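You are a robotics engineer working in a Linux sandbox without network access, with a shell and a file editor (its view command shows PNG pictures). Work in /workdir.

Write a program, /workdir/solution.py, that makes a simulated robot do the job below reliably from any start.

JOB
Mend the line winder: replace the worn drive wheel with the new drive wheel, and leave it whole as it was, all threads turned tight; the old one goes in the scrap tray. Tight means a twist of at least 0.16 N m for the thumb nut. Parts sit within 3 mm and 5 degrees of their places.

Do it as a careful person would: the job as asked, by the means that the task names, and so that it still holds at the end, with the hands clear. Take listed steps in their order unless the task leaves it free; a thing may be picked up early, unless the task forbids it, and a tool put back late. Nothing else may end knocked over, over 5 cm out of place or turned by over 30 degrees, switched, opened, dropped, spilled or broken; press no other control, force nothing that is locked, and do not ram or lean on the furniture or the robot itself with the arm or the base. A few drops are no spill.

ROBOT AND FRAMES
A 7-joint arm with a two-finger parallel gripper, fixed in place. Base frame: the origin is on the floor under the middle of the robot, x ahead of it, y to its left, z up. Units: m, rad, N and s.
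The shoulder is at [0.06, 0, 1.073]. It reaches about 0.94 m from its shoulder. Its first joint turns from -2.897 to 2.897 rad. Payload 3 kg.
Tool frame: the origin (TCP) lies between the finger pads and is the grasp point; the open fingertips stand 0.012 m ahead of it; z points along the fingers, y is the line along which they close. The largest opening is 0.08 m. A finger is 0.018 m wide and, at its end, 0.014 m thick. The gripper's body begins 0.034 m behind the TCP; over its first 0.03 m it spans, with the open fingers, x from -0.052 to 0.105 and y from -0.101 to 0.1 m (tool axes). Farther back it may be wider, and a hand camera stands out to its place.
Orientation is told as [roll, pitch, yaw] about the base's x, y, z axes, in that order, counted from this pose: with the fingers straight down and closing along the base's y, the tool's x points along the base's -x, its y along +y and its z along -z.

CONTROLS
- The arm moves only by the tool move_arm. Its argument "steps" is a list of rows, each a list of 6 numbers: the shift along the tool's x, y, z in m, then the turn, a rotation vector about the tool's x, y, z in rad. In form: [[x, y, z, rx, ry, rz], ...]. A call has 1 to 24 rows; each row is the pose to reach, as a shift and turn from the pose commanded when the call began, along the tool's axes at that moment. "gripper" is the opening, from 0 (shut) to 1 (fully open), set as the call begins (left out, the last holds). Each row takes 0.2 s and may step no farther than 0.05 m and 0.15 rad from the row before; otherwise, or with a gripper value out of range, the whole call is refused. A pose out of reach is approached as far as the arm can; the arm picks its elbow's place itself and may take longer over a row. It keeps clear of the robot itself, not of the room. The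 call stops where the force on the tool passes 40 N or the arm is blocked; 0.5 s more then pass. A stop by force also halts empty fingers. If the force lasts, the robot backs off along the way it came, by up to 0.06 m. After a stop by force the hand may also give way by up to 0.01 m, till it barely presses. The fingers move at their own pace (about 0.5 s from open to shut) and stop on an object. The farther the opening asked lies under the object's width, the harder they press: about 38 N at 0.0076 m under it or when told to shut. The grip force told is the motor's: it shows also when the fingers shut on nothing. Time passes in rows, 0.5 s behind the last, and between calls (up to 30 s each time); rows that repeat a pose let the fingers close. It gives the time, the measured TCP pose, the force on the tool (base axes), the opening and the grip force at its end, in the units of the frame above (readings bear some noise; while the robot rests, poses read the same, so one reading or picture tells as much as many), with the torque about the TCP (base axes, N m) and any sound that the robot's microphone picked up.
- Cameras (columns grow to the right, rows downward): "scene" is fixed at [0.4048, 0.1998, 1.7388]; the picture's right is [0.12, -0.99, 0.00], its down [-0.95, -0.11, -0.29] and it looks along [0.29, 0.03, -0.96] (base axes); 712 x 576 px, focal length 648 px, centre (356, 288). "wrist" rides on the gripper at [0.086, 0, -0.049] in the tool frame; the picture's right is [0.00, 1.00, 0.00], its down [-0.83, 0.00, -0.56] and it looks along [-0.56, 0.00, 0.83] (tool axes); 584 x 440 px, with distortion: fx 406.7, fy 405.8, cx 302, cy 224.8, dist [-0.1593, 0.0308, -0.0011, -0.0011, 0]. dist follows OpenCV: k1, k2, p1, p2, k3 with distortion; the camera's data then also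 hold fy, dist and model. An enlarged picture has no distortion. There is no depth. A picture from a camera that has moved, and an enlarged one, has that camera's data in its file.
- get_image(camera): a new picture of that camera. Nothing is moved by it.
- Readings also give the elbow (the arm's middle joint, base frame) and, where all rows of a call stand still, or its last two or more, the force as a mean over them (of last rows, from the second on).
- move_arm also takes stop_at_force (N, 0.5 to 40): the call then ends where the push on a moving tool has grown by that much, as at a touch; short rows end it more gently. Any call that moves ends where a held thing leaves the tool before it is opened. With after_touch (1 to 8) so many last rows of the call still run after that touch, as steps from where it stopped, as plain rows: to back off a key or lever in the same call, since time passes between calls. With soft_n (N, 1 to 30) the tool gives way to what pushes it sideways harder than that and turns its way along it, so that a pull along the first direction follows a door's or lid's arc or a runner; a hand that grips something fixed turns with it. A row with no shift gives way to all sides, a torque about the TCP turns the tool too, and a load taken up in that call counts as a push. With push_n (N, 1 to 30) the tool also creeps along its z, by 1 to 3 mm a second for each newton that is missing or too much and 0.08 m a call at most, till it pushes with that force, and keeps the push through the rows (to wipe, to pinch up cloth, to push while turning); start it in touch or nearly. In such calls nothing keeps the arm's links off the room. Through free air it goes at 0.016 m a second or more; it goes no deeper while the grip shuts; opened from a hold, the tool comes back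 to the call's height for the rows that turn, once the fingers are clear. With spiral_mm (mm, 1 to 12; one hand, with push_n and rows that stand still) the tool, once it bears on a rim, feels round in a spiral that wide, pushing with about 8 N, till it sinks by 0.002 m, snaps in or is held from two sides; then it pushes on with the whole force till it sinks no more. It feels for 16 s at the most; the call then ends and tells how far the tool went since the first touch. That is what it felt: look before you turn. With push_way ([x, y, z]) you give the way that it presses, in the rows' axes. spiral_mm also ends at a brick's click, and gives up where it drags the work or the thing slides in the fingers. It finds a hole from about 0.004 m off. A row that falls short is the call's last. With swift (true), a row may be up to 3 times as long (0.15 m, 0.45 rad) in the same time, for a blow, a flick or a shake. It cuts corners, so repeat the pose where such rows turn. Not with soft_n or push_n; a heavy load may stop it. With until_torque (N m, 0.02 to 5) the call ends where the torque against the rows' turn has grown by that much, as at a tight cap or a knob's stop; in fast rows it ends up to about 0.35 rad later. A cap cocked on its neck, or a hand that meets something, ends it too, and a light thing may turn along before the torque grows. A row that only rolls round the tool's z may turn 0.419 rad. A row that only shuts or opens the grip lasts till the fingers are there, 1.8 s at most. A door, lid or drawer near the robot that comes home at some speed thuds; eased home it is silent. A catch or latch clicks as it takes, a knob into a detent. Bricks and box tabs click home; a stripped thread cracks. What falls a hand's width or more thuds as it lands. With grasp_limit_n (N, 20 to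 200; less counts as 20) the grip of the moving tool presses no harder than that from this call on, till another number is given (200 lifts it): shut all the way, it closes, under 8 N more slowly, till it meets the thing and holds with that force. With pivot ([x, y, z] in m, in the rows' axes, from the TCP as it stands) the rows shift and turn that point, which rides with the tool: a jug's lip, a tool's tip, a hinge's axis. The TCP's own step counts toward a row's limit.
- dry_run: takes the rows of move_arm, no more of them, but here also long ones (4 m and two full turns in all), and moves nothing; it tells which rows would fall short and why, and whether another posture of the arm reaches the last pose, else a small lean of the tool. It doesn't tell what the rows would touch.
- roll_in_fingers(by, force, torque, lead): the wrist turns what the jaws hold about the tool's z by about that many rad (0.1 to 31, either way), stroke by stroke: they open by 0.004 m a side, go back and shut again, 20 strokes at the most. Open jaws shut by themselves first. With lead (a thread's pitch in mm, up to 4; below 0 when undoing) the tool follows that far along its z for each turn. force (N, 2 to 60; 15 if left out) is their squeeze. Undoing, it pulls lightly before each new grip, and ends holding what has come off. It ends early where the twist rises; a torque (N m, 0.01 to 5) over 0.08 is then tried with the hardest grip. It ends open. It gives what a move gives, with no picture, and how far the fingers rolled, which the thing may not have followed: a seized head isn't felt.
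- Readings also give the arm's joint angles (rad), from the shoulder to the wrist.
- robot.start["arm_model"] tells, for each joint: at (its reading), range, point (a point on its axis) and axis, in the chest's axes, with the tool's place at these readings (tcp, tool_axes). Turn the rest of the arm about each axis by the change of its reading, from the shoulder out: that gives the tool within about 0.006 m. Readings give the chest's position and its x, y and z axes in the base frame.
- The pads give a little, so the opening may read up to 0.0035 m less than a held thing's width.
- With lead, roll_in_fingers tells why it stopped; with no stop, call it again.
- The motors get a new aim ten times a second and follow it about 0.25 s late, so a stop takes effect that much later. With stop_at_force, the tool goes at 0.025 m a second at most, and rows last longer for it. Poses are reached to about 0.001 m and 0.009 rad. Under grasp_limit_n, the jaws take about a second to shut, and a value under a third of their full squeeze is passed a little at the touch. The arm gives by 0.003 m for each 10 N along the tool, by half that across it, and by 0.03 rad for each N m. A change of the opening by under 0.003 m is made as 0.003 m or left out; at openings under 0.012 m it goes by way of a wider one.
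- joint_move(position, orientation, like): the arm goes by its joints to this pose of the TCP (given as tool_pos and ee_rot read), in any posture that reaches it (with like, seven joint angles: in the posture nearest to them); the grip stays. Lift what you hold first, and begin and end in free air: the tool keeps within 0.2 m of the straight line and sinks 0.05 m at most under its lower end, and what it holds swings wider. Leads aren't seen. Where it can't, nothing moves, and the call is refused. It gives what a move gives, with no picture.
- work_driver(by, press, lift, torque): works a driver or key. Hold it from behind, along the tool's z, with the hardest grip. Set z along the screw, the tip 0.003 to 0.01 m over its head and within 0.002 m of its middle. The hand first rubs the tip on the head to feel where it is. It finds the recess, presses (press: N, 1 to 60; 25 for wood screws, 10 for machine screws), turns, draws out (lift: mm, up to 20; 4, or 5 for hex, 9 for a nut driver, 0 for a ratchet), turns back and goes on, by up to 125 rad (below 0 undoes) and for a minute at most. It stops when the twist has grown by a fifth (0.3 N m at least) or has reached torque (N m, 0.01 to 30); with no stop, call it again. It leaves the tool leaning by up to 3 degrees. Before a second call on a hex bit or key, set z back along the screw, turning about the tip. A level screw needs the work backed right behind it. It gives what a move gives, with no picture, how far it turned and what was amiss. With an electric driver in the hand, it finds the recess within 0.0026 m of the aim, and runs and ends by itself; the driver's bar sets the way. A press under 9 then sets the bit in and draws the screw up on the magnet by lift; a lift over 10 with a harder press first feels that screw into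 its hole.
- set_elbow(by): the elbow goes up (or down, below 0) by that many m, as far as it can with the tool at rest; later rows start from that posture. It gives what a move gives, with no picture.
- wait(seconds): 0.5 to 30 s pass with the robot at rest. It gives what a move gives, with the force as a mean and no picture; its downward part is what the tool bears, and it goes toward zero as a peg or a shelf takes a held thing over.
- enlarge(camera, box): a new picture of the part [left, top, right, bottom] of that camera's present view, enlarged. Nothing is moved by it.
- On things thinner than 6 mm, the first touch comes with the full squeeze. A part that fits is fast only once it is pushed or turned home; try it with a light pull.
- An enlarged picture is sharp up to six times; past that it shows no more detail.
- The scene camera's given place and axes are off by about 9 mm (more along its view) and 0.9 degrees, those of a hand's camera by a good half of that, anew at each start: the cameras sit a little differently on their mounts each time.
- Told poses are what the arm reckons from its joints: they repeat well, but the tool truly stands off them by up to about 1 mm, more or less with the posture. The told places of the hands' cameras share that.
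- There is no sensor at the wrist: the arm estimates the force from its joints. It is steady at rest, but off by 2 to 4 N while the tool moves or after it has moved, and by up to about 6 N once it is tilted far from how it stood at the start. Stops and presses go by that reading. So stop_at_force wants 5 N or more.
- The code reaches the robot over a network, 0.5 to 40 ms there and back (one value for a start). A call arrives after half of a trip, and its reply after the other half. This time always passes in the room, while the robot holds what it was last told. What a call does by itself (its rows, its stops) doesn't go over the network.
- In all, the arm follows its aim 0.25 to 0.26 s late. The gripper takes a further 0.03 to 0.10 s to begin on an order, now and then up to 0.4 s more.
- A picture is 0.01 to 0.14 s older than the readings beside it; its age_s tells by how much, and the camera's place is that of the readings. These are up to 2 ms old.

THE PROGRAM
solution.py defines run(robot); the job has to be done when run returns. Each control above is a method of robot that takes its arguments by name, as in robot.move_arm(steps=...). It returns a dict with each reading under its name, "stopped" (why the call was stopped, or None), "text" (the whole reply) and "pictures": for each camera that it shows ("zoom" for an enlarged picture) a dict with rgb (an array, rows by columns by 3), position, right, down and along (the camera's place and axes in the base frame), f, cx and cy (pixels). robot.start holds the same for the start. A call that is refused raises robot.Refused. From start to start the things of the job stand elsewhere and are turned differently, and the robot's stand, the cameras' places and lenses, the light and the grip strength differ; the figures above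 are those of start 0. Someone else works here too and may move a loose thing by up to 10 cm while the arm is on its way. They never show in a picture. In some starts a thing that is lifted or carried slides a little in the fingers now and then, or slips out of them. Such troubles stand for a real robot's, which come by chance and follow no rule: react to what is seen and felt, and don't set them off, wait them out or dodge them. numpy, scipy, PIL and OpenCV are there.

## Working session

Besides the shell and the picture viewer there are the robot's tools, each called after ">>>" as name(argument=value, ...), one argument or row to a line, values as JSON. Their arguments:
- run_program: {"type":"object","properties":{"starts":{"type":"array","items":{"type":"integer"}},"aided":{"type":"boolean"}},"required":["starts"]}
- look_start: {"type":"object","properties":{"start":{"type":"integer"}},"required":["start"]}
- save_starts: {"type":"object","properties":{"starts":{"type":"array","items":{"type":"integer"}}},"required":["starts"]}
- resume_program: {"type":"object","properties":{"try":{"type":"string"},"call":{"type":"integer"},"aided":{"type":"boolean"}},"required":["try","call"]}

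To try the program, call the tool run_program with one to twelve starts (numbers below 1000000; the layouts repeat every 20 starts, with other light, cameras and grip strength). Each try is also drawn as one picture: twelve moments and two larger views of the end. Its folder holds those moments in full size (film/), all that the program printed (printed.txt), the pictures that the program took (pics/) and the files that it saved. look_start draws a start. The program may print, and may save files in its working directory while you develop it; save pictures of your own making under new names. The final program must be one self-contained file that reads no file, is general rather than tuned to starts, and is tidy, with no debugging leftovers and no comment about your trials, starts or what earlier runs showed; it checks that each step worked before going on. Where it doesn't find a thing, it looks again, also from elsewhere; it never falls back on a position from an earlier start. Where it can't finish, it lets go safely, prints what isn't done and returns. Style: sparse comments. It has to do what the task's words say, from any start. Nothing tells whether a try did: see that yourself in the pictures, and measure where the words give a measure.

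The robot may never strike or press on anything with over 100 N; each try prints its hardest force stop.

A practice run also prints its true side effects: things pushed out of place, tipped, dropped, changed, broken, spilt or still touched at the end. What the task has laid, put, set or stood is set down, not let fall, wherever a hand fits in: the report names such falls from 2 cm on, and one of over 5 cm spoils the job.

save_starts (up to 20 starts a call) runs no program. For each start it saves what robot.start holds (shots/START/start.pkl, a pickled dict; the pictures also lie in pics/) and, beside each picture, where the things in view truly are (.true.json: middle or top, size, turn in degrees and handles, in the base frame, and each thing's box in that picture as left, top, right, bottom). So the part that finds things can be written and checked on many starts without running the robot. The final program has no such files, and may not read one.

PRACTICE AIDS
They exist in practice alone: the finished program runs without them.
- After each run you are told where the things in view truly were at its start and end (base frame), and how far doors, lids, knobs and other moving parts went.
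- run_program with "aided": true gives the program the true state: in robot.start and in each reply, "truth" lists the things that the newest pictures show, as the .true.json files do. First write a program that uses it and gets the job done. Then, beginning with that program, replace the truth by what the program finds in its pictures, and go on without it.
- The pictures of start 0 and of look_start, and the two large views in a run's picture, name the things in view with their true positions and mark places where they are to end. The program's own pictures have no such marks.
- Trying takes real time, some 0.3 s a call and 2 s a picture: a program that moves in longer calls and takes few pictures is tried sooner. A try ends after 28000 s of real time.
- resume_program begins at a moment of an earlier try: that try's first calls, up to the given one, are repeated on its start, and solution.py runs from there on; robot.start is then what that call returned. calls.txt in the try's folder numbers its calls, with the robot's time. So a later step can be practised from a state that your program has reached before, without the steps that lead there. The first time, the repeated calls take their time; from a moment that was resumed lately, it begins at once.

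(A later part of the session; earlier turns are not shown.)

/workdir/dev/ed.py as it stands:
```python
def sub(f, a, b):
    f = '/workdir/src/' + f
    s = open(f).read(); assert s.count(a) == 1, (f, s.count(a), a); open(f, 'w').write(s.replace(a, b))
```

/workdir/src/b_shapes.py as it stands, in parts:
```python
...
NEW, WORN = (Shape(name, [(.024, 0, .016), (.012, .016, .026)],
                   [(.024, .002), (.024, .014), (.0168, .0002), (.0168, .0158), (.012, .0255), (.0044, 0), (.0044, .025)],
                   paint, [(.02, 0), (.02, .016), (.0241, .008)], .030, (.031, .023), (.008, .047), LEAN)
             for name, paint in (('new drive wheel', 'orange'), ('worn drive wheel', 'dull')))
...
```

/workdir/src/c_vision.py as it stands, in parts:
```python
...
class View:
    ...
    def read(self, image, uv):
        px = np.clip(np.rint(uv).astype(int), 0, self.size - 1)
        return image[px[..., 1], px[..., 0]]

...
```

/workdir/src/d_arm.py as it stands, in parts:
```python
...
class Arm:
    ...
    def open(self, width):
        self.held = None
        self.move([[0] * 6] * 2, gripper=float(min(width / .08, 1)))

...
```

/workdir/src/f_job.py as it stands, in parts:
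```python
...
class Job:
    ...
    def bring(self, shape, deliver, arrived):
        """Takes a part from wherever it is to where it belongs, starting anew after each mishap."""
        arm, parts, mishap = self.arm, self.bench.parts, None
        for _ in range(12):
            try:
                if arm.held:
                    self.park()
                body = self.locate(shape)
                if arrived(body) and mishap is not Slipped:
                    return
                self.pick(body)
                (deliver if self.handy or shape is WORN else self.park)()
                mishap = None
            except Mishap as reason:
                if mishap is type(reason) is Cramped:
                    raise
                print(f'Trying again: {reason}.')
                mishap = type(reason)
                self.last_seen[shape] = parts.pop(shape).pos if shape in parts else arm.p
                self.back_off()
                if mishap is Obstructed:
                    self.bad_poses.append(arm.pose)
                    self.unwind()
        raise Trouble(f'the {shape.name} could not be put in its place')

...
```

```bash
cd /workdir; cat src/c_vision.py; cat dev/trace.py; ls runs | tail -30
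```

```text
# ---------------------------------------------------------------- pictures

WOOD = np.array([.17, -.31])        # log red/green and log blue/green of the bench


def sample(image, uv):
    uv = np.asarray(uv, np.float32)
    return cv2.remap(image, uv[..., 0], uv[..., 1], cv2.INTER_LINEAR, borderMode=cv2.BORDER_REPLICATE)


def axes_of(picture):
    u, _, vt = np.linalg.svd(np.array([picture['right'], picture['down'], picture['along']], float).T)
    return u @ vt


class View:
    """A picture with its camera's geometry; a wrist picture also knows the tool's pose."""

    def __init__(self, picture, tool=None, mount=None, opening=0.0, tint=(0.0, 0.0)):
        self.rgb = np.asarray(picture['rgb'])
        self.size = np.array(self.rgb.shape[1::-1])
        self.f = np.array([picture['f'], picture.get('fy', picture['f'])])
        self.centre = np.array([picture['cx'], picture['cy']]) - 0.5
        self.dist = np.array(picture.get('dist', np.zeros(5)), float)
        self.eye, self.R = np.array(picture['position'], float), axes_of(picture)
        self.smooth = cv2.GaussianBlur(self.rgb.astype(np.float32), (0, 0), 0.7)
        self.clear = np.ones(self.rgb.shape[:2], np.uint8)
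        self.tool, self.tint, self.cache = tool, tint, {}
        if tool is not None:
            self.mount_on(mount)
            self.mask_fingers(opening)

    def mount_on(self, mount):
        p, R = self.tool
        self.eye, self.R = p + R @ mount[0], R @ mount[1]

    def mask_fingers(self, opening):
        p, R = self.tool
        for side in (-1, 1):
            for ys, zs in (((0, .016), (-.008, .0125)), ((.009, .022), (-.016, -.004))):
                corners = grid((-.0105, .0105), side * (opening / 2 + np.array(ys)), zs)
                hull = cv2.convexHull(self.project(p + corners @ R.T).round().astype(np.int32))
                cv2.fillConvexPoly(self.clear, hull, 0)
        self.clear = cv2.erode(self.clear, np.ones((5, 5), np.uint8))

    def project(self, points):
        q = (points - self.eye) @ self.R
        depth = np.maximum(q[..., 2], 1e-3)
        x, y = q[..., 0] / depth, q[..., 1] / depth
        r2 = np.minimum(x * x + y * y, 1.5)
        k1, k2, p1, p2, k3 = self.dist
        gain = 1 + r2 * (k1 + r2 * (k2 + r2 * k3))
        bent = [x * gain + 2 * p1 * x * y + p2 * (r2 + 2 * x * x), y * gain + p1 * (r2 + 2 * y * y) + 2 * p2 * x * y]
        return np.clip(np.stack(bent, -1) * self.f + self.centre, -1e4, 1e4)

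    def onto_plane(self, uv, z):
        K = np.array([[self.f[0], 0, self.centre[0]], [0, self.f[1], self.centre[1]], [0, 0, 1]])
        xy = cv2.undistortPoints(np.asarray(uv, float).reshape(-1, 1, 2), K, self.dist).reshape(-1, 2)
        rays = np.c_[xy, np.ones(len(xy))] @ self.R.T
        return self.eye + rays * ((z - self.eye[2]) / np.minimum(rays[:, 2], -1e-3))[:, None]

    def read(self, image, uv):
        px = np.clip(np.rint(uv).astype(int), 0, self.size - 1)
        return image[px[..., 1], px[..., 0]]

    def shows(self, uv):
        return ((uv > 3) & (uv < self.size - 4)).all(-1) & (self.read(self.clear, uv) > 0)

    def chroma(self):
        r, g, b = np.moveaxis(self.smooth + 8, 2, 0)
        return np.log(r / g) - self.tint[0], np.log(b / g) - self.tint[1]

    def balance(self, bench_points):
        """Takes out the camera's colour cast, judging by the wood of the bench."""
        uv = self.project(bench_points)
        self.tint = self.tint + np.median([self.read(c, uv[self.shows(uv)]) for c in self.chroma()], 1) - WOOD
        self.cache.clear()
        return self.tint

    def colour(self, name):
        if name not in self.cache:
            red, blue = self.chroma()
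            light = self.smooth.max(2) + 8
            wood = (abs(red - WOOD[0]) < .12) & (abs(blue - WOOD[1]) < .15) & (red + blue < -.03)
            level = np.percentile(light[wood], 60) if wood.mean() > .02 else 150
            grey = (abs(red - .03) < .12) & (abs(blue) < .17)
            self.cache.update(
                wood=wood, grey=grey, white=grey & (light > 1.05 * level),
                green=(red < -.08) & (blue < -.12), magenta=(red > .45) & (blue > .1),
                orange=(red > .5) & (blue < -.3),
                gold=(abs(red - .22) < .3) & ((blue < -.55) | (light > 250) & (blue < -.1)),
                black=(abs(red - .03) < .13) & (blue > -.17) & (light < .55 * level),
                dull=(abs(red - .05) < .15) & (blue > -.24) & (light < .8 * level))
        return self.cache[name] & (self.clear > 0)

    def blobs(self, name, size, count):
        """The pixels at which this colour is denser than farther out, the most marked first."""
        near, far = (cv2.GaussianBlur(self.colour(name).astype(np.float32), (0, 0), k * size) for k in (.5, 1.5))
        density, found = near - far, []
        while len(found) < count and density.max() > .07:
            found.append(cv2.minMaxLoc(density)[3])
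            cv2.circle(density, found[-1], int(1.5 * size), 0, -1)
        return np.array(found, float).reshape(-1, 2)

    def ridges(self):
        """Edge strength for eight directions of the normal, spread over a few pixels."""
        if 'ridges' not in self.cache:
            gx, gy = (cv2.Sobel(self.smooth, cv2.CV_32F, *d) / 8 for d in ((1, 0), (0, 1)))
            scale = .1 * (self.smooth.mean(2) + 30)
            maps = [norm(gx * np.cos(a) + gy * np.sin(a)) / scale for a in np.arange(8) * np.pi / 8]
            maps = [np.clip(maps[k] - 1.5 * maps[(k + 4) % 8] - .15, 0, 1).astype(np.float32) for k in range(8)]
            spread = np.ones((5, 5), np.uint8)
            self.cache['ridges'] = np.stack([cv2.GaussianBlur(cv2.dilate(m, spread), (0, 0), 1.5) for m in maps])
        return self.cache['ridges']

    def hidden(self, points, bodies):
        hit = ~self.shows(self.project(points))
        for body in bodies:
            start = body.to_own(points)
            way = body.to_own(self.eye) - start
            rise = np.where(abs(way[:, 2]) < 1e-9, 1e-9, way[:, 2])
            nearest = -(start[:, :2] * way[:, :2]).sum(1) / ((way[:, :2] ** 2).sum(1) + 1e-12)
            for r, z0, z1 in body.shape.solids:
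                a, b = (z0 + 4e-4 - start[:, 2]) / rise, (z1 - 4e-4 - start[:, 2]) / rise
                first, last = np.maximum(np.minimum(a, b), 0), np.minimum(np.maximum(a, b), 1)
                t = np.clip(nearest, first, last)
                hit |= (first < last) & (norm(start[:, :2] + t[:, None] * way[:, :2]) < r - 4e-4)
        return hit

    def outline(self, body, others=()):
        """The visible edge points of a body in its own frame, and their normals in the picture."""
        lines = [circle(r, z, int(np.clip(r * 2500, 24, 120))) for r, z in body.shape.rings]
        eye = body.to_own(self.eye)
        for r, z0, z1 in body.shape.solids:
            if z1 - z0 > .008 and norm(eye[:2]) > 2 * r:
                heights = np.arange(z0 + .002, z1 - .001, .002)
                for side in (-1, 1):
                    at = r * heading(bearing(eye) + side * np.arccos(r / norm(eye[:2])))
                    lines.append((at + heights[:, None] * Z, np.tile(Z, (len(heights), 1))))
        points, along = (np.concatenate(a) for a in zip(*lines))
        keep = ~self.hidden(body.to_world(points), [body, *others])
        points, along = points[keep], along[keep]
        t = unit(self.project(body.to_world(points + 1e-4 * along)) - self.project(body.to_world(points)))
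        return points, np.stack([-t[:, 1], t[:, 0]], 1)

    def painted(self, body, others=()):
        points = body.to_world(np.concatenate([circle(r, z, 20)[0] for r, z in body.shape.skin]))
        return self.project(points[~self.hidden(points, [body, *others])])

    def seek(self, uv, normals, reach):
        """The offset of the best edge along each normal, and how far it can be trusted."""
        if not len(uv):
            return np.zeros(0), np.zeros(0)
        steps = np.arange(-reach - 1, reach + 1.01, .5)
        across = uv[:, None] + steps[None, :, None] * normals[:, None]
        along = np.stack([normals[:, 1], -normals[:, 0]], 1)[:, None]
        profile = sum(sample(self.smooth, across + k * along) for k in (-1.5, 0, 1.5)) / 3
        g, steps = norm(profile[:, 2:] - profile[:, :-2]), steps[2:-2]
        peaks = (g[:, 1:-1] >= g[:, 2:]) & (g[:, 1:-1] > g[:, :-2])
        merit = peaks * np.sqrt(g[:, 1:-1]) * np.exp(-.5 * (steps / reach) ** 2)
        k, i = merit.argmax(1), np.arange(len(uv))
        a, b, c = g[i, k], g[i, k + 1], g[i, k + 2]
        offset = steps[k] + .25 * np.clip((c - a) / (2 * b - a - c + 1e-9), -1, 1)
        contrast = b / (profile.mean((1, 2)) + 30)
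        return offset, np.clip((contrast - .02) / .06, 0, 1) * peaks.any(1)


# ---------------------------------------------------------------- fitting shapes to pictures

def support(views, body, others):
    """For each visible edge point of a body, how well the pictures bear it out."""
    edges = []
    for view in views:
        points, normals = view.outline(body, others)
        offset, trust = view.seek(view.project(body.to_world(points)), normals, 2.5)
        edges.append(trust * np.exp(-(offset / 1.3) ** 2))
    return np.concatenate(edges)


def agreement(views, body, others=()):
    """How well a body matches the pictures' edges and colours, from 0 to 1."""
    edges = support(views, body, others)
    paint = np.concatenate([view.read(view.colour(body.shape.paint), view.painted(body, others)) for view in views])
    return edges.sum() / max(len(edges), 40) * min(1.0, .3 + (paint.sum() + 4) / (len(paint) + 5))


def best_shift(views, body, shifts, others=()):
    """Among the shifts of a body, the one that roughly suits the pictures best: (merit, body)."""
    edges, paint, n_edges, n_paint = 0, 0, 0, 0
    for view in views:
        points, normals = (a[::2] for a in view.outline(body, others))
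        slide = (view.project(body.pos + shifts) - view.project(body.pos))[:, None]
        px = np.clip(np.rint(view.project(body.to_world(points)) + slide).astype(int), 0, view.size - 1)
        bins = np.rint(bearing(normals) * 8 / np.pi).astype(int) % 8
        spots = view.painted(body, others)
        edges = edges + view.ridges()[bins, px[..., 1], px[..., 0]].sum(1)
        paint = paint + view.read(view.colour(body.shape.paint), spots + slide).sum(1)
        n_edges, n_paint = n_edges + len(bins), n_paint + len(spots)
    merit = edges / max(n_edges, 20) + .5 * paint / max(n_paint, 8)
    return merit.max(), body.moved(shifts[merit.argmax()])


def edge_marks(view, body, others, reach):
    """Points of a body, the pixels where the nearest edges put them, and the weighted directions that count."""
    points, normals = view.outline(body, others)
    uv = view.project(body.to_world(points))
    offset, trust = view.seek(uv, normals, reach)
    return points, uv + offset[:, None] * normals, normals * trust[:, None] * 4 / reach


def place_marks(view, body, others, reach):
    """The same for the body's middle, sought within a reach in metres."""
    steps = span(reach, reach / 12)
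    uv = view.project(best_shift([view], body, grid(steps, steps, [0]) @ view.R.T, others)[1].pos)
    return body.to_own(body.pos)[None], uv, np.eye(2) * view.shows(view.project(body.pos)) * .002 / reach


def adjust(views, build, first, sigma, reaches, others=(), marker=edge_marks):
    """Tunes x, held near its first value by sigma, till the bodies build(x) suit the pictures."""
    scale = np.diag(np.asarray(sigma, float))[:, np.nonzero(sigma)[0]]
    u, steps = np.zeros(scale.shape[1]), np.eye(scale.shape[1])
    for reach in reaches:
        bodies = build(first + scale @ u)
        marks = [(view, k, *marker(view, body, [*others, *(b for b in bodies if b is not body)], reach))
                 for view in views for k, body in enumerate(bodies)]

        def misfit(u):
            now = build(first + scale @ u)
            return np.concatenate([((v.project(now[k].to_world(p)) - uv) * n).sum(1) for v, k, p, uv, n in marks])

        gaps, change = misfit(u), np.zeros_like(u)
        slopes = np.array([misfit(u + .01 * step) - gaps for step in steps]) / .01
        for _ in range(8):
            weighted = slopes / (1 + (gaps + change @ slopes) ** 2)
            change = -np.linalg.solve(weighted @ slopes.T + steps, weighted @ gaps + u)
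        u = u + change
    return first + scale @ u


def polish(views, body, sigma, others=(), axes=np.eye(3)):
    """Refines a body; sigma bounds three shifts and three turns along the given axes: (agreement, body)."""
    def build(x):
        return [Body(body.shape, body.pos + axes @ x[:3], turn(axes @ x[3:]) @ body.axis)]

    fitted, = build(adjust(views, build, np.zeros(6), sigma, (6, 4, 3, 2), others))
    return agreement(views, fitted, others), fitted


def match(views, guesses, shifts, sigma, others=(), axes=np.eye(3), tries=3):
    """The guess that, shifted and refined, agrees best with the pictures: (agreement, body)."""
    rough = sorted((best_shift(views, guess, shifts, others) for guess in guesses), key=lambda m: -m[0])
    return max((polish(views, body, sigma, others, axes) for _, body in rough[:tries]), key=lambda m: m[0])


def share(views, points, colour, bodies=()):
    """For each point, the share of the pictures showing it that show this colour there; nan if none shows it."""
    row, hits, seen = points.reshape(-1, 3), 0, 0
    for view in views:
        shown = ~view.hidden(row, bodies)
        hits, seen = hits + (shown & view.read(view.colour(colour), view.project(row))), seen + shown
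    return (hits / np.where(seen > 0, seen, np.nan)).reshape(points.shape[:-1])


def find_crank(view):
    """The point of the bench under the green disc, from the disc's outline and size; or None."""
    mask = cv2.morphologyEx(view.colour('green').astype(np.uint8), cv2.MORPH_OPEN, np.ones((5, 5), np.uint8))
    contours, _ = cv2.findContours(mask, cv2.RETR_EXTERNAL, cv2.CHAIN_APPROX_NONE)
    chance, found = np.random.default_rng(0), []
    for contour in sorted(contours, key=cv2.contourArea)[-4:]:
        rim = view.onto_plane(contour, view.eye[2] - 1)
        triples = rim[chance.integers(len(rim), size=(300, 3)), :2]
        system = np.concatenate([2 * triples, np.ones((300, 3, 1))], -1)
        middles = (np.linalg.pinv(system) @ (triples ** 2).sum(-1, keepdims=True))[:, :2, 0]
        radii = norm(triples[:, 0] - middles) + 1e-6
        on_rim = abs(norm(rim[:, :2] - middles[:, None]) - radii[:, None]) < 1.5 / view.f[0]
        k = on_rim.sum(1).argmax()
        top = view.eye + np.r_[middles[k] - view.eye[:2], -1] * CRANK.radius / radii[k]
        if .5 < top[2] < 1.1:
            guess = standing(CRANK, top - Z * (CRANK.seat + CRANK.height))
            found.append(polish([view], guess, [.02, .02, .02, 0, 0, 0]))
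    score, crank = max(found, key=lambda m: m[0], default=(0, None))
    return crank.foot - Z * CRANK.seat if score > .3 else None


import pickle, sys, time, traceback
_log = open('log.txt', 'w'); _state = dict(t=0, truth={}, shots=[], depth=0, calls=0)
def L(*a): print('%5.0f #%d' % (_state['t'], _state['calls']), '  ' * _state['depth'], *a, file=_log, flush=True)
def _f(v, n=3): return '[' + ' '.join(('%.' + str(n) + 'f') % x for x in v) + ']'
def _b(b):
    T = _state['truth'].get(b.shape.name)
    e = '' if not T else ' err' + _f((b.pos - T['centre']) * 1e3, 1) + ' ttilt %s' % T.get('tilt')
    return '%s %s tilt %.0f%s' % (b.shape.name.split()[0], _f(b.pos, 4), np.degrees(tilt_of(b.axis)), e)
def _s(x):
    if isinstance(x, Body): return _b(x)
    if isinstance(x, Shape): return x.name
    if isinstance(x, np.ndarray): return _f(x.ravel()) if x.size < 7 else 'arr%d' % len(x)
    if isinstance(x, (tuple, list)): return '(' + ', '.join(_s(y) for y in x[:4]) + ')'
    if isinstance(x, float): return '%.4f' % x
    return str(x)[:30] if isinstance(x, (str, int, bool, np.integer, np.bool_, type(None))) else ''
class _Robot:
    def __init__(s, r): s.r = r; s.start = r.start; s.Refused = r.Refused
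    def __getattr__(s, n):
        def call(**k):
            o = getattr(s.r, n)(**k); _state['calls'] += 1
            if 'time_s' in o: _state['t'] = o['time_s']
            if n == 'get_image': _state['truth'] = {t['name']: t for t in o.get('truth', [])}
            tail = [l for l in o['text'].split('chest axes')[-1].split('\n')[1:] if not l.startswith(('hardest', 'stops so'))] if 'chest axes' in o['text'] else ''
            if k.get('gripper') == 0 and not _state.get('g'): _state['g'] = 1; L('GRIP', o['grasp_force'])
            if 'joint angles' in o: _state['q'] = o['joint angles']; abs(o['joint angles'][4]) > 1.9 and L('Q5', o['joint angles'])
            if n == 'dry_run' and 'short' in o['text']: L('DRY', o['text'][:150])
            elif n not in ('get_image', 'dry_run') and (o.get('stopped') or tail or n != 'move_arm' or 'until_torque' in k):
                L('!', n, o['tool_pos'], o['ee_rot'], 'F', o['contact_force'], 'T', o['ft_torque'], 'w', o['grip_width'], str(tail)[:230])
            return o
        return call
def _wrap(cls, name, brief=False):
    f = getattr(cls, name) if cls else globals()[name]
    def g(*a, **k):
        args = a[1:] if cls else ()
        if not brief: L(name, *[_s(x) for x in args]); _state['depth'] += 1
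        try: r = f(*a, **k)
        except Exception as e:
            if not brief: _state['depth'] -= 1
            L(name, 'RAISED', type(e).__name__, e); raise
        if not brief: _state['depth'] -= 1
        if r is not None and not (name == 'match' and _state.get('quiet')): L(name, '->', _s(r))
        return r
    setattr(cls, name, g) if cls else globals().__setitem__(name, g)
_cand = Job.candidates
def _c(*a):
    _state['quiet'] = True; r = _cand(*a); _state['quiet'] = False; return r
Job.candidates = _c
for n in 'survey search examine pick park scrap thread_on fasten back_off look_for_tray withdraw'.split(): _wrap(Job, n)
for n in 'candidates plan_grip lower calibrate'.split(): _wrap(Job, n, True)
_wrap(None, 'match', True)
_wrap(Bench, 'find_tray', True)
_look = Arm.look
def _l(self):
    v = _look(self)
    _state['shots'].append(dict(pose=self.pose, w=self.width, mount=self.mount, tint=self.tint, truth=_state['truth'], call=_state['calls'], tag=sys._getframe(1).f_code.co_name, held=None if not self.held else (self.held.shape.name, self.held.pos, self.held.axis)))
    pickle.dump(_state['shots'], open('shots.pkl', 'wb')); return v
Arm.look = _l
_run = run
def run(robot):
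    try: _run(_Robot(robot))
    except Exception: L(traceback.format_exc()); raise
    L('END')
020_start162
020_start163
020_start164
020_start165
020_start166
020_start168
020_start170
020_start173
020_start175
020_start176
021_start180
021_start181
021_start183
021_start184
021_start185
021_start188
021_start190
021_start193
022_start200
022_start202
022_start203
022_start205
022_start206
022_start207
022_start209
022_start210
022_start211
022_start212
022_start214
022_start217
```

```bash
cd /workdir; cat dev/ed.py; cat dev/drop3.py; python3 - <<'E'
exec(open('dev/ed.py').read())
sub('src/f_job.py', "(deliver if self.handy or shape is WORN else self.park)()", "(deliver if self.handy else self.park)()")
E
grep -n "deliver if" src/f_job.py; awk 'length>122{print FILENAME": "FNR}' src/*.py
```

```text
def sub(f, a, b):
    f = '/workdir/src/' + f
    s = open(f).read(); assert s.count(a) == 1, (f, s.count(a), a); open(f, 'w').write(s.replace(a, b))

_travel = Job.travel; _dropped = set(); _rng = []
def _t(self, goal):
    arm = self.arm
    if not _rng: _rng.append(np.random.default_rng(int(abs(arm.mount[0]).sum() * 1e7)))
    key = arm.held and (arm.held.shape.name, WORN in self.bench.parts and not self.bench.on_spindle(self.bench.parts[WORN]))
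    if key and key[0][:3] in ("thu", "new", "wor") and key not in _dropped and not (key[0].startswith('worn') and len([k for k in _dropped if k[0] == key[0]])):
        _dropped.add(key)
        path = path_through([arm.pose, *self.route(goal)], .012)
        way = np.cumsum(norm(np.diff(np.r_[arm.pose[None], path][:, :3], axis=0)))
        n = int(np.searchsorted(way, _rng[0].uniform(0, way[-1]))) + 1
        first = max(n - 3, 0)
        if first: arm.go(*self.route(goal)[:0], *path[:first][::2], pace=.03)
        arm.go(path[first])
        L('DROP', key, 'from', _f(arm.load.pos), 'rel spindle', _f(arm.load.pos - self.bench.spindle), 'tilt %.0f' % np.degrees(tilt_of(arm.load.axis)))
        arm.held = None
        arm.note(self.robot.move_arm(steps=arm.rows(path[first:first + 4]), gripper=min((arm.grip + .03) / .08, 1)))
        raise Slipped("test drop")
    _travel(self, goal)
Job.travel = _t
def _fasten(self): self.thread_on(); self.tight = True
Job.fasten = _fasten
483:                (deliver if self.handy or shape is WORN else self.park)()Traceback (most recent call last):
  File "<stdin>", line 2, in <module>
  File "<string>", line 3, in sub
FileNotFoundError: [Errno 2] No such file or directory: '/workdir/src/src/f_job.py'
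```

```bash
cd /workdir; python3 - <<'E'
exec(open('dev/ed.py').read())
sub('f_job.py', "(deliver if self.handy or shape is WORN else self.park)()", "(deliver if self.handy else self.park)()")
E
grep -n "deliver if" src/f_job.py; awk 'length>122{print FILENAME": "FNR}' src/*.py
sed -e 's/key\[0\]\[:3\] in ("thu", "new", "wor")/key[0][:3] in ("wor",)/' dev/drop3.py > dev/drop4.py
cat >> dev/drop4.py <<'E'
_plan = Job.plan
Job.plan = lambda self, *a: _plan(self, *a)[:4]
E
cat src/*.py dev/trace.py dev/drop4.py > solution.py; python3 -c "import ast;ast.parse(open('solution.py').read())"
```

```text
483:                (deliver if self.handy else self.park)()
```

>>> run_program(
  starts=[217,220,221,224,226,229,232,233,235,238],
  aided=true,
)

```text
start 217: the program ran to its end; ended at 439 s after 172 calls; force stops 0; side effects: lw scrap was pushed out of place; picture: runs/023_start217/film.png
truly, at the start (base frame, m): new drive wheel middle [0.684, 0.12, 0.753], turned 175.0 degrees; wound spool middle [0.704, 0.265, 0.821], turned -45.0 degrees; clamp disc middle [0.704, 0.265, 0.852], turned -45.0 degrees; thumb nut middle [0.704, 0.265, 0.865], turned -45.0 degrees; worn drive wheel middle [0.704, 0.265, 0.783], turned -45.0 degrees; scrap top [0.467, 0.46, 0.744], turned -45.0 degrees
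truly, at the end (base frame, m): new drive wheel middle [0.684, 0.12, 0.753], turned 175.0 degrees; wound spool middle [0.852, 0.18, 0.765], turned -36.0 degrees; thumb nut middle [0.789, 0.224, 0.747], turned 30.0 degrees; worn drive wheel middle [0.751, 0.003, 0.753], turned -16.0 degrees; scrap top [0.772, 0.108, 0.752], turned 177.0 degrees; scrap tray middle [0.772, 0.107, 0.761], turned 177.0 degrees; card of kite line middle [0.955, -0.071, 0.748], turned 41.0 degrees; roll of tail ribbon middle [1.05, 0.018, 0.749], turned -45.0 degrees; brown mailer left inner wall middle [1.037, -0.142, 0.741], turned to -0.0 degrees (shut 90.0, open 0.0); brown mailer left wall top middle [1.059, -0.164, 0.741], turned to -0.0 degrees (shut 90.0, open 0.0); brown mailer left outer wall middle [1.082, -0.187, 0.741], turned to -0.0 degrees (shut 90.0, open 0.0); brown mailer left front ear middle [1.033, -0.25, 0.741], turned to -0.0 degrees (shut 90.0, open 0.0); leaflet middle [0.806, 0.471, 0.873], turned -33.0 degrees
truly, parts that move: brown mailer left inner wall turns from 90 (shut) to 0 (open) degrees: -0 at the start, -0 to -0 on the way, -0 at the end; brown mailer left wall top turns from 90 (shut) to 0 (open) degrees: -0 at the start, -0 to -0 on the way, -0 at the end; brown mailer left outer wall turns from 90 (shut) to 0 (open) degrees: -0 at the start, -0 to -0 on the way, -0 at the end; brown mailer left back ear turns from 90 (shut) to 0 (open) degrees: 0 at the start, 0 to 0 on the way, 0 at the end; brown mailer left lid wing turns from 90 (shut) to 0 (open) degrees: 0 at the start, 0 to 0 on the way, 0 at the end; brown mailer left front ear turns from 90 (shut) to 0 (open) degrees: -0 at the start, -0 to -0 on the way, -0 at the end
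Trying again: test drop.
Trying again: something is in the way.
Trying again: something is in the way.
Trying again: there is no place to set the worn drive wheel down.
Trying again: there is no place to set the worn drive wheel down.
Trying again: there is no place to set the worn drive wheel down.
Trying again: there is no place to set the worn drive wheel down.
Trying again: there is no place to set the worn drive wheel down.
Trying again: there is no place to set the worn drive wheel down.
Trying again: there is no place to set the worn drive wheel down.
Trying again: there is no place to set the worn drive wheel down.
Trying again: there is no place to set the worn drive wheel down.
Giving up: the worn drive wheel could not be put in its place. Not done: scrap the worn drive wheel.

start 220: the program ran to its end; ended at 403 s after 153 calls; force stops 0; side effects: none; picture: runs/023_start220/film.png
truly, at the start (base frame, m): new drive wheel middle [0.895, 0.111, 0.753], turned -135.0 degrees; wound spool middle [0.739, 0.301, 0.821], turned -45.0 degrees; clamp disc middle [0.739, 0.301, 0.852], turned -45.0 degrees; thumb nut middle [0.739, 0.301, 0.865], turned -45.0 degrees; worn drive wheel middle [0.739, 0.301, 0.783], turned -45.0 degrees; scrap top [0.502, 0.495, 0.744], turned -45.0 degrees; scrap tray middle [0.502, 0.495, 0.752], turned -45.0 degrees
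truly, at the end (base frame, m): new drive wheel middle [0.895, 0.111, 0.753], turned -135.0 degrees; wound spool middle [0.867, 0.244, 0.765], turned 30.0 degrees; clamp disc middle [0.669, 0.215, 0.746], turned -128.0 degrees; thumb nut middle [0.768, 0.202, 0.747], turned 20.0 degrees; worn drive wheel middle [0.502, 0.495, 0.757], turned -25.0 degrees; scrap top [0.502, 0.495, 0.744], turned -45.0 degrees; scrap tray middle [0.502, 0.495, 0.752], turned -45.0 degrees
truly, parts that move: brown mailer left inner wall turns from 90 (shut) to 0 (open) degrees: -0 at the start, -0 to -0 on the way, -0 at the end; brown mailer left wall top turns from 90 (shut) to 0 (open) degrees: -0 at the start, -0 to -0 on the way, -0 at the end
Trying again: test drop.
The line winder is mended.

start 221: the program ran to its end; ended at 412 s after 157 calls; force stops 0; side effects: none; picture: runs/023_start221/film.png
truly, at the start (base frame, m): new drive wheel middle [0.825, 0.054, 0.753], turned 24.0 degrees; wound spool middle [0.704, 0.265, 0.821], turned -45.0 degrees; clamp disc middle [0.704, 0.265, 0.852], turned -45.0 degrees; thumb nut middle [0.704, 0.265, 0.865], turned -45.0 degrees; worn drive wheel middle [0.704, 0.265, 0.783], turned -45.0 degrees; scrap top [0.467, 0.46, 0.744], turned -45.0 degrees; scrap tray middle [0.467, 0.46, 0.752], turned -45.0 degrees
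truly, at the end (base frame, m): new drive wheel middle [0.825, 0.054, 0.753], turned 24.0 degrees; wound spool middle [0.633, 0.18, 0.765], turned 55.0 degrees; clamp disc middle [0.789, 0.194, 0.746], turned -7.0 degrees; thumb nut middle [0.732, 0.167, 0.747], turned -40.0 degrees; worn drive wheel middle [0.467, 0.46, 0.757], turned -72.0 degrees; scrap top [0.467, 0.46, 0.744], turned -45.0 degrees; scrap tray middle [0.467, 0.46, 0.752], turned -45.0 degrees; leaflet middle [0.799, 0.429, 0.873], turned -44.0 degrees
Trying again: test drop.
The line winder is mended.

start 224: the program ran to its end; ended at 501 s after 191 calls; force stops 0; side effects: lw worn was dropped, not set down; picture: runs/023_start224/film.png
truly, at the start (base frame, m): new drive wheel middle [0.739, -0.014, 0.753], turned 135.0 degrees; wound spool middle [0.704, 0.124, 0.821], turned -45.0 degrees; clamp disc middle [0.704, 0.124, 0.852], turned -45.0 degrees; thumb nut middle [0.704, 0.124, 0.865], turned -45.0 degrees; worn drive wheel middle [0.704, 0.124, 0.783], turned -45.0 degrees; scrap top [0.467, 0.318, 0.744], turned -45.0 degrees; scrap tray middle [0.467, 0.318, 0.752], turned -45.0 degrees
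truly, at the end (base frame, m): new drive wheel middle [0.739, -0.014, 0.753], turned 135.0 degrees; wound spool middle [0.619, 0.052, 0.765], turned 53.0 degrees; clamp disc middle [0.804, 0.18, 0.746], turned 18.0 degrees; thumb nut middle [0.803, 0.094, 0.747], turned 128.0 degrees; worn drive wheel middle [0.468, 0.318, 0.757], turned -62.0 degrees; scrap top [0.467, 0.319, 0.744], turned -45.0 degrees; scrap tray middle [0.467, 0.319, 0.752], turned -45.0 degrees
truly, parts that move: brown mailer left inner wall turns from 90 (shut) to 0 (open) degrees: -0 at the start, -0 to -0 on the way, -0 at the end
Trying again: the worn drive wheel slipped from the fingers.
Trying again: test drop.
The line winder is mended.

start 226: the program ran to its end; ended at 436 s after 179 calls; force stops 0; side effects: lw worn was dropped, not set down; picture: runs/023_start226/film.png
truly, at the start (base frame, m): new drive wheel middle [0.811, -0.008, 0.753], turned -60.0 degrees; wound spool middle [0.81, 0.159, 0.821], turned -45.0 degrees; clamp disc middle [0.81, 0.159, 0.852], turned -45.0 degrees; thumb nut middle [0.81, 0.159, 0.865], turned -45.0 degrees; worn drive wheel middle [0.81, 0.159, 0.783], turned -45.0 degrees; scrap top [0.573, 0.354, 0.744], turned -45.0 degrees
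truly, at the end (base frame, m): new drive wheel middle [0.811, -0.008, 0.753], turned -60.0 degrees; wound spool middle [0.937, 0.074, 0.765], turned 20.0 degrees; clamp disc middle [0.74, 0.074, 0.746], turned -97.0 degrees; thumb nut middle [0.839, 0.06, 0.747], turned -10.0 degrees; worn drive wheel middle [0.569, 0.365, 0.757], turned -74.0 degrees; scrap top [0.569, 0.36, 0.744], turned -45.0 degrees; scrap tray middle [0.569, 0.36, 0.752], turned -45.0 degrees; leaflet middle [0.914, 0.483, 0.873], turned -52.0 degrees
Trying again: test drop.
The line winder is mended.

start 229: the program ran to its end; ended at 400 s after 153 calls; force stops 0; side effects: none; picture: runs/023_start229/film.png
truly, at the start (base frame, m): new drive wheel middle [0.706, 0.045, 0.753], turned 13.0 degrees; wound spool middle [0.704, 0.194, 0.821], turned -45.0 degrees; clamp disc middle [0.704, 0.194, 0.852], turned -45.0 degrees; thumb nut middle [0.704, 0.194, 0.865], turned -45.0 degrees; worn drive wheel middle [0.704, 0.194, 0.783], turned -45.0 degrees; scrap top [0.467, 0.389, 0.744], turned -45.0 degrees
truly, at the end (base frame, m): new drive wheel middle [0.706, 0.045, 0.753], turned 13.0 degrees; wound spool middle [0.845, 0.096, 0.765], turned -55.0 degrees; clamp disc middle [0.789, 0.266, 0.746], turned 16.0 degrees; thumb nut middle [0.802, 0.166, 0.747], turned 30.0 degrees; worn drive wheel middle [0.466, 0.388, 0.757], turned -52.0 degrees; scrap top [0.467, 0.389, 0.744], turned -45.0 degrees; scrap tray middle [0.467, 0.389, 0.752], turned -45.0 degrees
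truly, parts that move: brown mailer left inner wall turns from 90 (shut) to 0 (open) degrees: -0 at the start, -0 to -0 on the way, -0 at the end; brown mailer left wall top turns from 90 (shut) to 0 (open) degrees: -0 at the start, -0 to -0 on the way, -0 at the end; brown mailer left outer wall turns from 90 (shut) to 0 (open) degrees: -0 at the start, -0 to -0 on the way, -0 at the end; brown mailer left back ear turns from 90 (shut) to 0 (open) degrees: 0 at the start, 0 to 0 on the way, 0 at the end; brown mailer left lid wing turns from 90 (shut) to 0 (open) degrees: 0 at the start, 0 to 0 on the way, 0 at the end
Trying again: test drop.
The line winder is mended.

start 232: the program ran to its end; ended at 396 s after 151 calls; force stops 0; side effects: none; picture: runs/023_start232/film.png
truly, at the start (base frame, m): new drive wheel middle [0.687, 0.102, 0.753], turned -167.0 degrees; wound spool middle [0.739, 0.23, 0.821], turned -45.0 degrees; clamp disc middle [0.739, 0.23, 0.852], turned -45.0 degrees; thumb nut middle [0.739, 0.23, 0.865], turned -45.0 degrees; worn drive wheel middle [0.739, 0.23, 0.783], turned -45.0 degrees; scrap top [0.502, 0.424, 0.744], turned -45.0 degrees
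truly, at the end (base frame, m): new drive wheel middle [0.687, 0.102, 0.753], turned -167.0 degrees; wound spool middle [0.838, 0.089, 0.765], turned -43.0 degrees; clamp disc middle [0.825, 0.16, 0.746], turned -28.0 degrees; thumb nut middle [0.767, 0.132, 0.747], turned 20.0 degrees; worn drive wheel middle [0.501, 0.424, 0.757], turned -109.0 degrees; scrap top [0.502, 0.424, 0.744], turned -45.0 degrees; scrap tray middle [0.502, 0.424, 0.752], turned -45.0 degrees; leaflet middle [0.838, 0.572, 0.873], turned -64.0 degrees
Trying again: test drop.
The line winder is mended.

start 233: the program ran to its end; ended at 395 s after 151 calls; force stops 0; side effects: none; picture: runs/023_start233/film.png
truly, at the start (base frame, m): new drive wheel middle [0.858, 0.21, 0.753], turned -130.0 degrees; wound spool middle [0.739, 0.23, 0.821], turned -45.0 degrees; clamp disc middle [0.739, 0.23, 0.852], turned -45.0 degrees; thumb nut middle [0.739, 0.23, 0.865], turned -45.0 degrees; worn drive wheel middle [0.739, 0.23, 0.783], turned -45.0 degrees; scrap top [0.502, 0.424, 0.744], turned -45.0 degrees
truly, at the end (base frame, m): new drive wheel middle [0.858, 0.21, 0.753], turned -130.0 degrees; wound spool middle [0.824, 0.074, 0.765], turned 34.0 degrees; clamp disc middle [0.668, 0.145, 0.746], turned -127.0 degrees; thumb nut middle [0.768, 0.131, 0.747], turned -70.0 degrees; worn drive wheel middle [0.503, 0.424, 0.757], turned -56.0 degrees; scrap top [0.502, 0.424, 0.744], turned -45.0 degrees; scrap tray middle [0.502, 0.424, 0.752], turned -45.0 degrees
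Trying again: test drop.
The line winder is mended.

start 235: the program ran to its end; ended at 407 s after 153 calls; force stops 0; side effects: lw worn was dropped, not set down; picture: runs/023_start235/film.png
truly, at the start (base frame, m): new drive wheel middle [0.751, -0.02, 0.753], turned 119.0 degrees; wound spool middle [0.81, 0.088, 0.821], turned -45.0 degrees; clamp disc middle [0.81, 0.088, 0.852], turned -45.0 degrees; thumb nut middle [0.81, 0.088, 0.865], turned -45.0 degrees; worn drive wheel middle [0.81, 0.088, 0.783], turned -45.0 degrees; scrap top [0.573, 0.283, 0.744], turned -45.0 degrees; scrap tray middle [0.573, 0.283, 0.752], turned -45.0 degrees
truly, at the end (base frame, m): new drive wheel middle [0.751, -0.02, 0.753], turned 119.0 degrees; wound spool middle [0.882, -0.081, 0.765], turned 17.0 degrees; clamp disc middle [0.697, 0.045, 0.746], turned -117.0 degrees; thumb nut middle [0.839, -0.012, 0.747], turned 20.0 degrees; worn drive wheel middle [0.576, 0.304, 0.757], turned 114.0 degrees; scrap top [0.573, 0.283, 0.744], turned -45.0 degrees; scrap tray middle [0.573, 0.283, 0.752], turned -45.0 degrees; leaflet middle [0.865, 0.343, 0.873], turned -53.0 degrees
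truly, parts that move: brown mailer left inner wall turns from 90 (shut) to 0 (open) degrees: -0 at the start, -0 to -0 on the way, -0 at the end; brown mailer left wall top turns from 90 (shut) to 0 (open) degrees: -0 at the start, -0 to -0 on the way, -0 at the end; brown mailer left outer wall turns from 90 (shut) to 0 (open) degrees: -0 at the start, -0 to -0 on the way, -0 at the end; brown mailer left front ear turns from 90 (shut) to 0 (open) degrees: -0 at the start, -0 to -0 on the way, -0 at the end; brown mailer left back ear turns from 90 (shut) to 0 (open) degrees: 0 at the start, 0 to 0 on the way, 0 at the end
Trying again: test drop.
Trying again: the worn drive wheel is not where it was.
The line winder is mended.

start 238: the program ran to its end; ended at 415 s after 154 calls; force stops 0; side effects: none; picture: runs/023_start238/film.png
truly, at the start (base frame, m): new drive wheel middle [0.664, -0.01, 0.753], turned 140.0 degrees; wound spool middle [0.704, 0.124, 0.821], turned -45.0 degrees; clamp disc middle [0.704, 0.124, 0.852], turned -45.0 degrees; thumb nut middle [0.704, 0.124, 0.865], turned -45.0 degrees; worn drive wheel middle [0.704, 0.124, 0.783], turned -45.0 degrees; scrap top [0.467, 0.318, 0.744], turned -45.0 degrees
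truly, at the end (base frame, m): new drive wheel middle [0.664, -0.01, 0.753], turned 140.0 degrees; wound spool middle [0.817, -0.004, 0.765], turned 105.0 degrees; clamp disc middle [0.818, 0.081, 0.746], turned -45.0 degrees; thumb nut middle [0.747, 0.04, 0.747], turned 0.0 degrees; worn drive wheel middle [0.467, 0.319, 0.757], turned -48.0 degrees; scrap top [0.467, 0.318, 0.744], turned -45.0 degrees; scrap tray middle [0.467, 0.318, 0.752], turned -45.0 degrees; leaflet middle [0.773, 0.37, 0.873], turned -49.0 degrees
truly, parts that move: brown mailer left inner wall turns from 90 (shut) to 0 (open) degrees: -0 at the start, -0 to -0 on the way, -0 at the end
Trying again: test drop.
The line winder is mended.
```

```bash
cd /workdir; grep -n "DROP" runs/023_start*/log.txt | cut -c1-220; n=$(grep -n DROP runs/023_start217/log.txt | cut -d: -f1); sed -n "$((n-8)),$((n+50))p" runs/023_start217/log.txt | cut -c1-230
```

```text
runs/023_start217/log.txt:47:  346 #113    DROP ('worn drive wheel', False) from [0.501 0.431 0.902] rel spindle [-0.201 0.164 0.163] tilt 0
runs/023_start220/log.txt:47:  359 #113    DROP ('worn drive wheel', False) from [0.500 0.495 0.868] rel spindle [-0.238 0.193 0.127] tilt 0
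runs/023_start221/log.txt:47:  368 #117    DROP ('worn drive wheel', False) from [0.466 0.460 0.833] rel spindle [-0.237 0.195 0.093] tilt 0
runs/023_start224/log.txt:74:  457 #151    DROP ('worn drive wheel', False) from [0.467 0.318 0.870] rel spindle [-0.237 0.195 0.130] tilt 0
runs/023_start226/log.txt:47:  352 #113    DROP ('worn drive wheel', False) from [0.655 0.286 0.902] rel spindle [-0.155 0.127 0.162] tilt 0
runs/023_start229/log.txt:52:  346 #113    DROP ('worn drive wheel', False) from [0.657 0.232 0.902] rel spindle [-0.046 0.038 0.162] tilt 0
runs/023_start232/log.txt:47:  348 #111    DROP ('worn drive wheel', False) from [0.612 0.334 0.904] rel spindle [-0.127 0.104 0.164] tilt 0
runs/023_start233/log.txt:47:  347 #110    DROP ('worn drive wheel', False) from [0.603 0.342 0.902] rel spindle [-0.137 0.112 0.161] tilt 0
runs/023_start235/log.txt:47:  355 #115    DROP ('worn drive wheel', False) from [0.664 0.209 0.902] rel spindle [-0.145 0.120 0.162] tilt 0
runs/023_start238/log.txt:47:  362 #113    DROP ('worn drive wheel', False) from [0.613 0.198 0.902] rel spindle [-0.091 0.075 0.161] tilt 0
  314 #93  look_for_tray
  320 #96    find_tray -> True
  320 #96  pick worn [0.7024 0.2661 0.7825] tilt 0 err[-1.6 1.1 -0.5] ttilt 0
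  320 #97    plan_grip -> ([0.701 0.266 0.802 2.880 0.750 0.000], 0.0230, 0.0450, True)
  326 #100    match -> (0.7943, worn [0.7024 0.2663 0.7825] tilt 0 err[-1.6 1.3 -0.5] ttilt 0)
  332 #104    match -> (0.7729, worn [0.7024 0.2659 0.7825] tilt 0 err[-1.6 0.9 -0.5] ttilt 0)
  342 #110    match -> (0.8058, worn [0.7028 0.2657 0.9013] tilt 0 err[-1.2 1.7 -0.7] ttilt 0)
  342 #110  scrap
  346 #113    DROP ('worn drive wheel', False) from [0.501 0.431 0.902] rel spindle [-0.201 0.164 0.163] tilt 0
  348 #114    ! move_arm [0.4734, 0.4532, 0.9206] [-0.004, 0.742, 2.458] F [0.1, -0.5, -2.0] T [0.03, -0.04, -0.13] w 0.0525 ['heard: thud']
  348 #114  scrap RAISED Slipped test drop
  348 #114  back_off
  348 #115  search worn drive wheel
  350 #118    candidates -> ((0.8663, worn [0.4838 0.4473 0.7565] tilt 180 err[-1.2 0.3 -0.5] ttilt 180), (0.3984, worn [0.5481 0.7261 0.7636] tilt 112 err[63.1 279.1 6.6] ttilt 180), (0.3521, worn [0.5293 0.4797 0.7671] tilt 85 e
  350 #118    examine worn [0.4838 0.4473 0.7565] tilt 180 err[-1.2 0.3 -0.5] ttilt 180
  356 #124      match -> (0.6812, worn [0.4840 0.4479 0.7567] tilt 180 err[-1.0 0.9 -0.3] ttilt 180)
  356 #124    examine -> (0.6776, worn [0.4839 0.4481 0.7565] tilt 180 err[-1.1 1.1 -0.5] ttilt 180)
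  356 #124  search -> worn [0.4839 0.4481 0.7565] tilt 180 err[-1.1 1.1 -0.5] ttilt 180
  356 #124  look_for_tray
  361 #127    find_tray -> True
  361 #127  pick worn [0.4839 0.4481 0.7565] tilt 180 err[-1.1 1.1 -0.5] ttilt 180
  361 #128    plan_grip -> ([0.483 0.447 0.763 0.785 -0.576 -0.000], 0.0470, 0.0690, False)
  370 #132    match -> (0.6825, worn [0.4842 0.4479 0.7565] tilt 180 err[-0.8 0.9 -0.5] ttilt 180)
  375 #136    match -> (0.7120, worn [0.4843 0.4479 0.7565] tilt 180 err[-0.7 0.9 -0.5] ttilt 180)
  386 #142    match -> (0.1669, worn [0.4847 0.4475 0.7793] tilt 180 err[-0.3 -0.5 -0.7] ttilt 180)
  386 #142  park
  401 #147    ! move_arm [0.7894, -0.0089, 0.7907] [0.0, 1.01, -1.571] F [-0.1, -1.3, -1.1] T [0.03, -0.08, -0.04] w 0.0496 ["stopped in row 3: the force on the tool changed by as much as was asked; the commanded pose now lies on 
  402 #148    ! move_arm [0.7893, -0.009, 0.7907] [-0.002, 1.01, -1.571] F [0.3, -1.8, -1.0] T [0.09, -0.02, 0.1] w 0.0496 ["stopped in row 2: the force on the tool changed by as much as was asked; the commanded pose now lies on t
  402 #149    match -> (0.2012, worn [0.7891 -0.0030 0.7876] tilt 89 err[-1.9 -1.0 -2.4] ttilt 85)
  402 #149    lower -> 0.0262
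  402 #149  park RAISED Mishap something is in the way
  402 #149  back_off
  404 #150  park
  407 #153    ! move_arm [0.746, 0.0327, 0.7921] [0.002, 0.944, -1.571] F [0.7, 0.3, -0.6] T [0.02, 0.06, 0.07] w 0.0496 ["stopped in row 3: the force on the tool changed by as much as was asked; the commanded pose now lies on the
  408 #154    ! move_arm [0.746, 0.0326, 0.7919] [0.002, 0.944, -1.571] F [0.6, 0.1, -0.8] T [-0.04, -0.11, 0.02] w 0.0496 ["stopped in row 2: the force on the tool changed by as much as was asked; the commanded pose now lies on t
  408 #155    match -> (0.2092, worn [0.7452 0.0394 0.7961] tilt 93 err[-2.8 0.4 5.1] ttilt 89)
  408 #155    lower -> 0.0271
  408 #155  park RAISED Mishap something is in the way
  408 #155  back_off
  409 #156  park
  409 #156  park RAISED Obstructed there is no place to set the worn drive wheel down
  409 #156  back_off
  411 #157  park
  411 #157  park RAISED Obstructed there is no place to set the worn drive wheel down
  411 #157  back_off
  413 #158  park
  413 #158  park RAISED Obstructed there is no place to set the worn drive wheel down
  413 #158  back_off
  415 #159  park
  415 #159  park RAISED Obstructed there is no place to set the worn drive wheel down
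  415 #159  back_off
  417 #160  park
  417 #160  park RAISED Obstructed there is no place to set the worn drive wheel down
  417 #160  back_off
  419 #161  park
  419 #161  park RAISED Obstructed there is no place to set the worn drive wheel down
  419 #161  back_off
  421 #162  park
  421 #162  park RAISED Obstructed there is no place to set the worn drive wheel down
```

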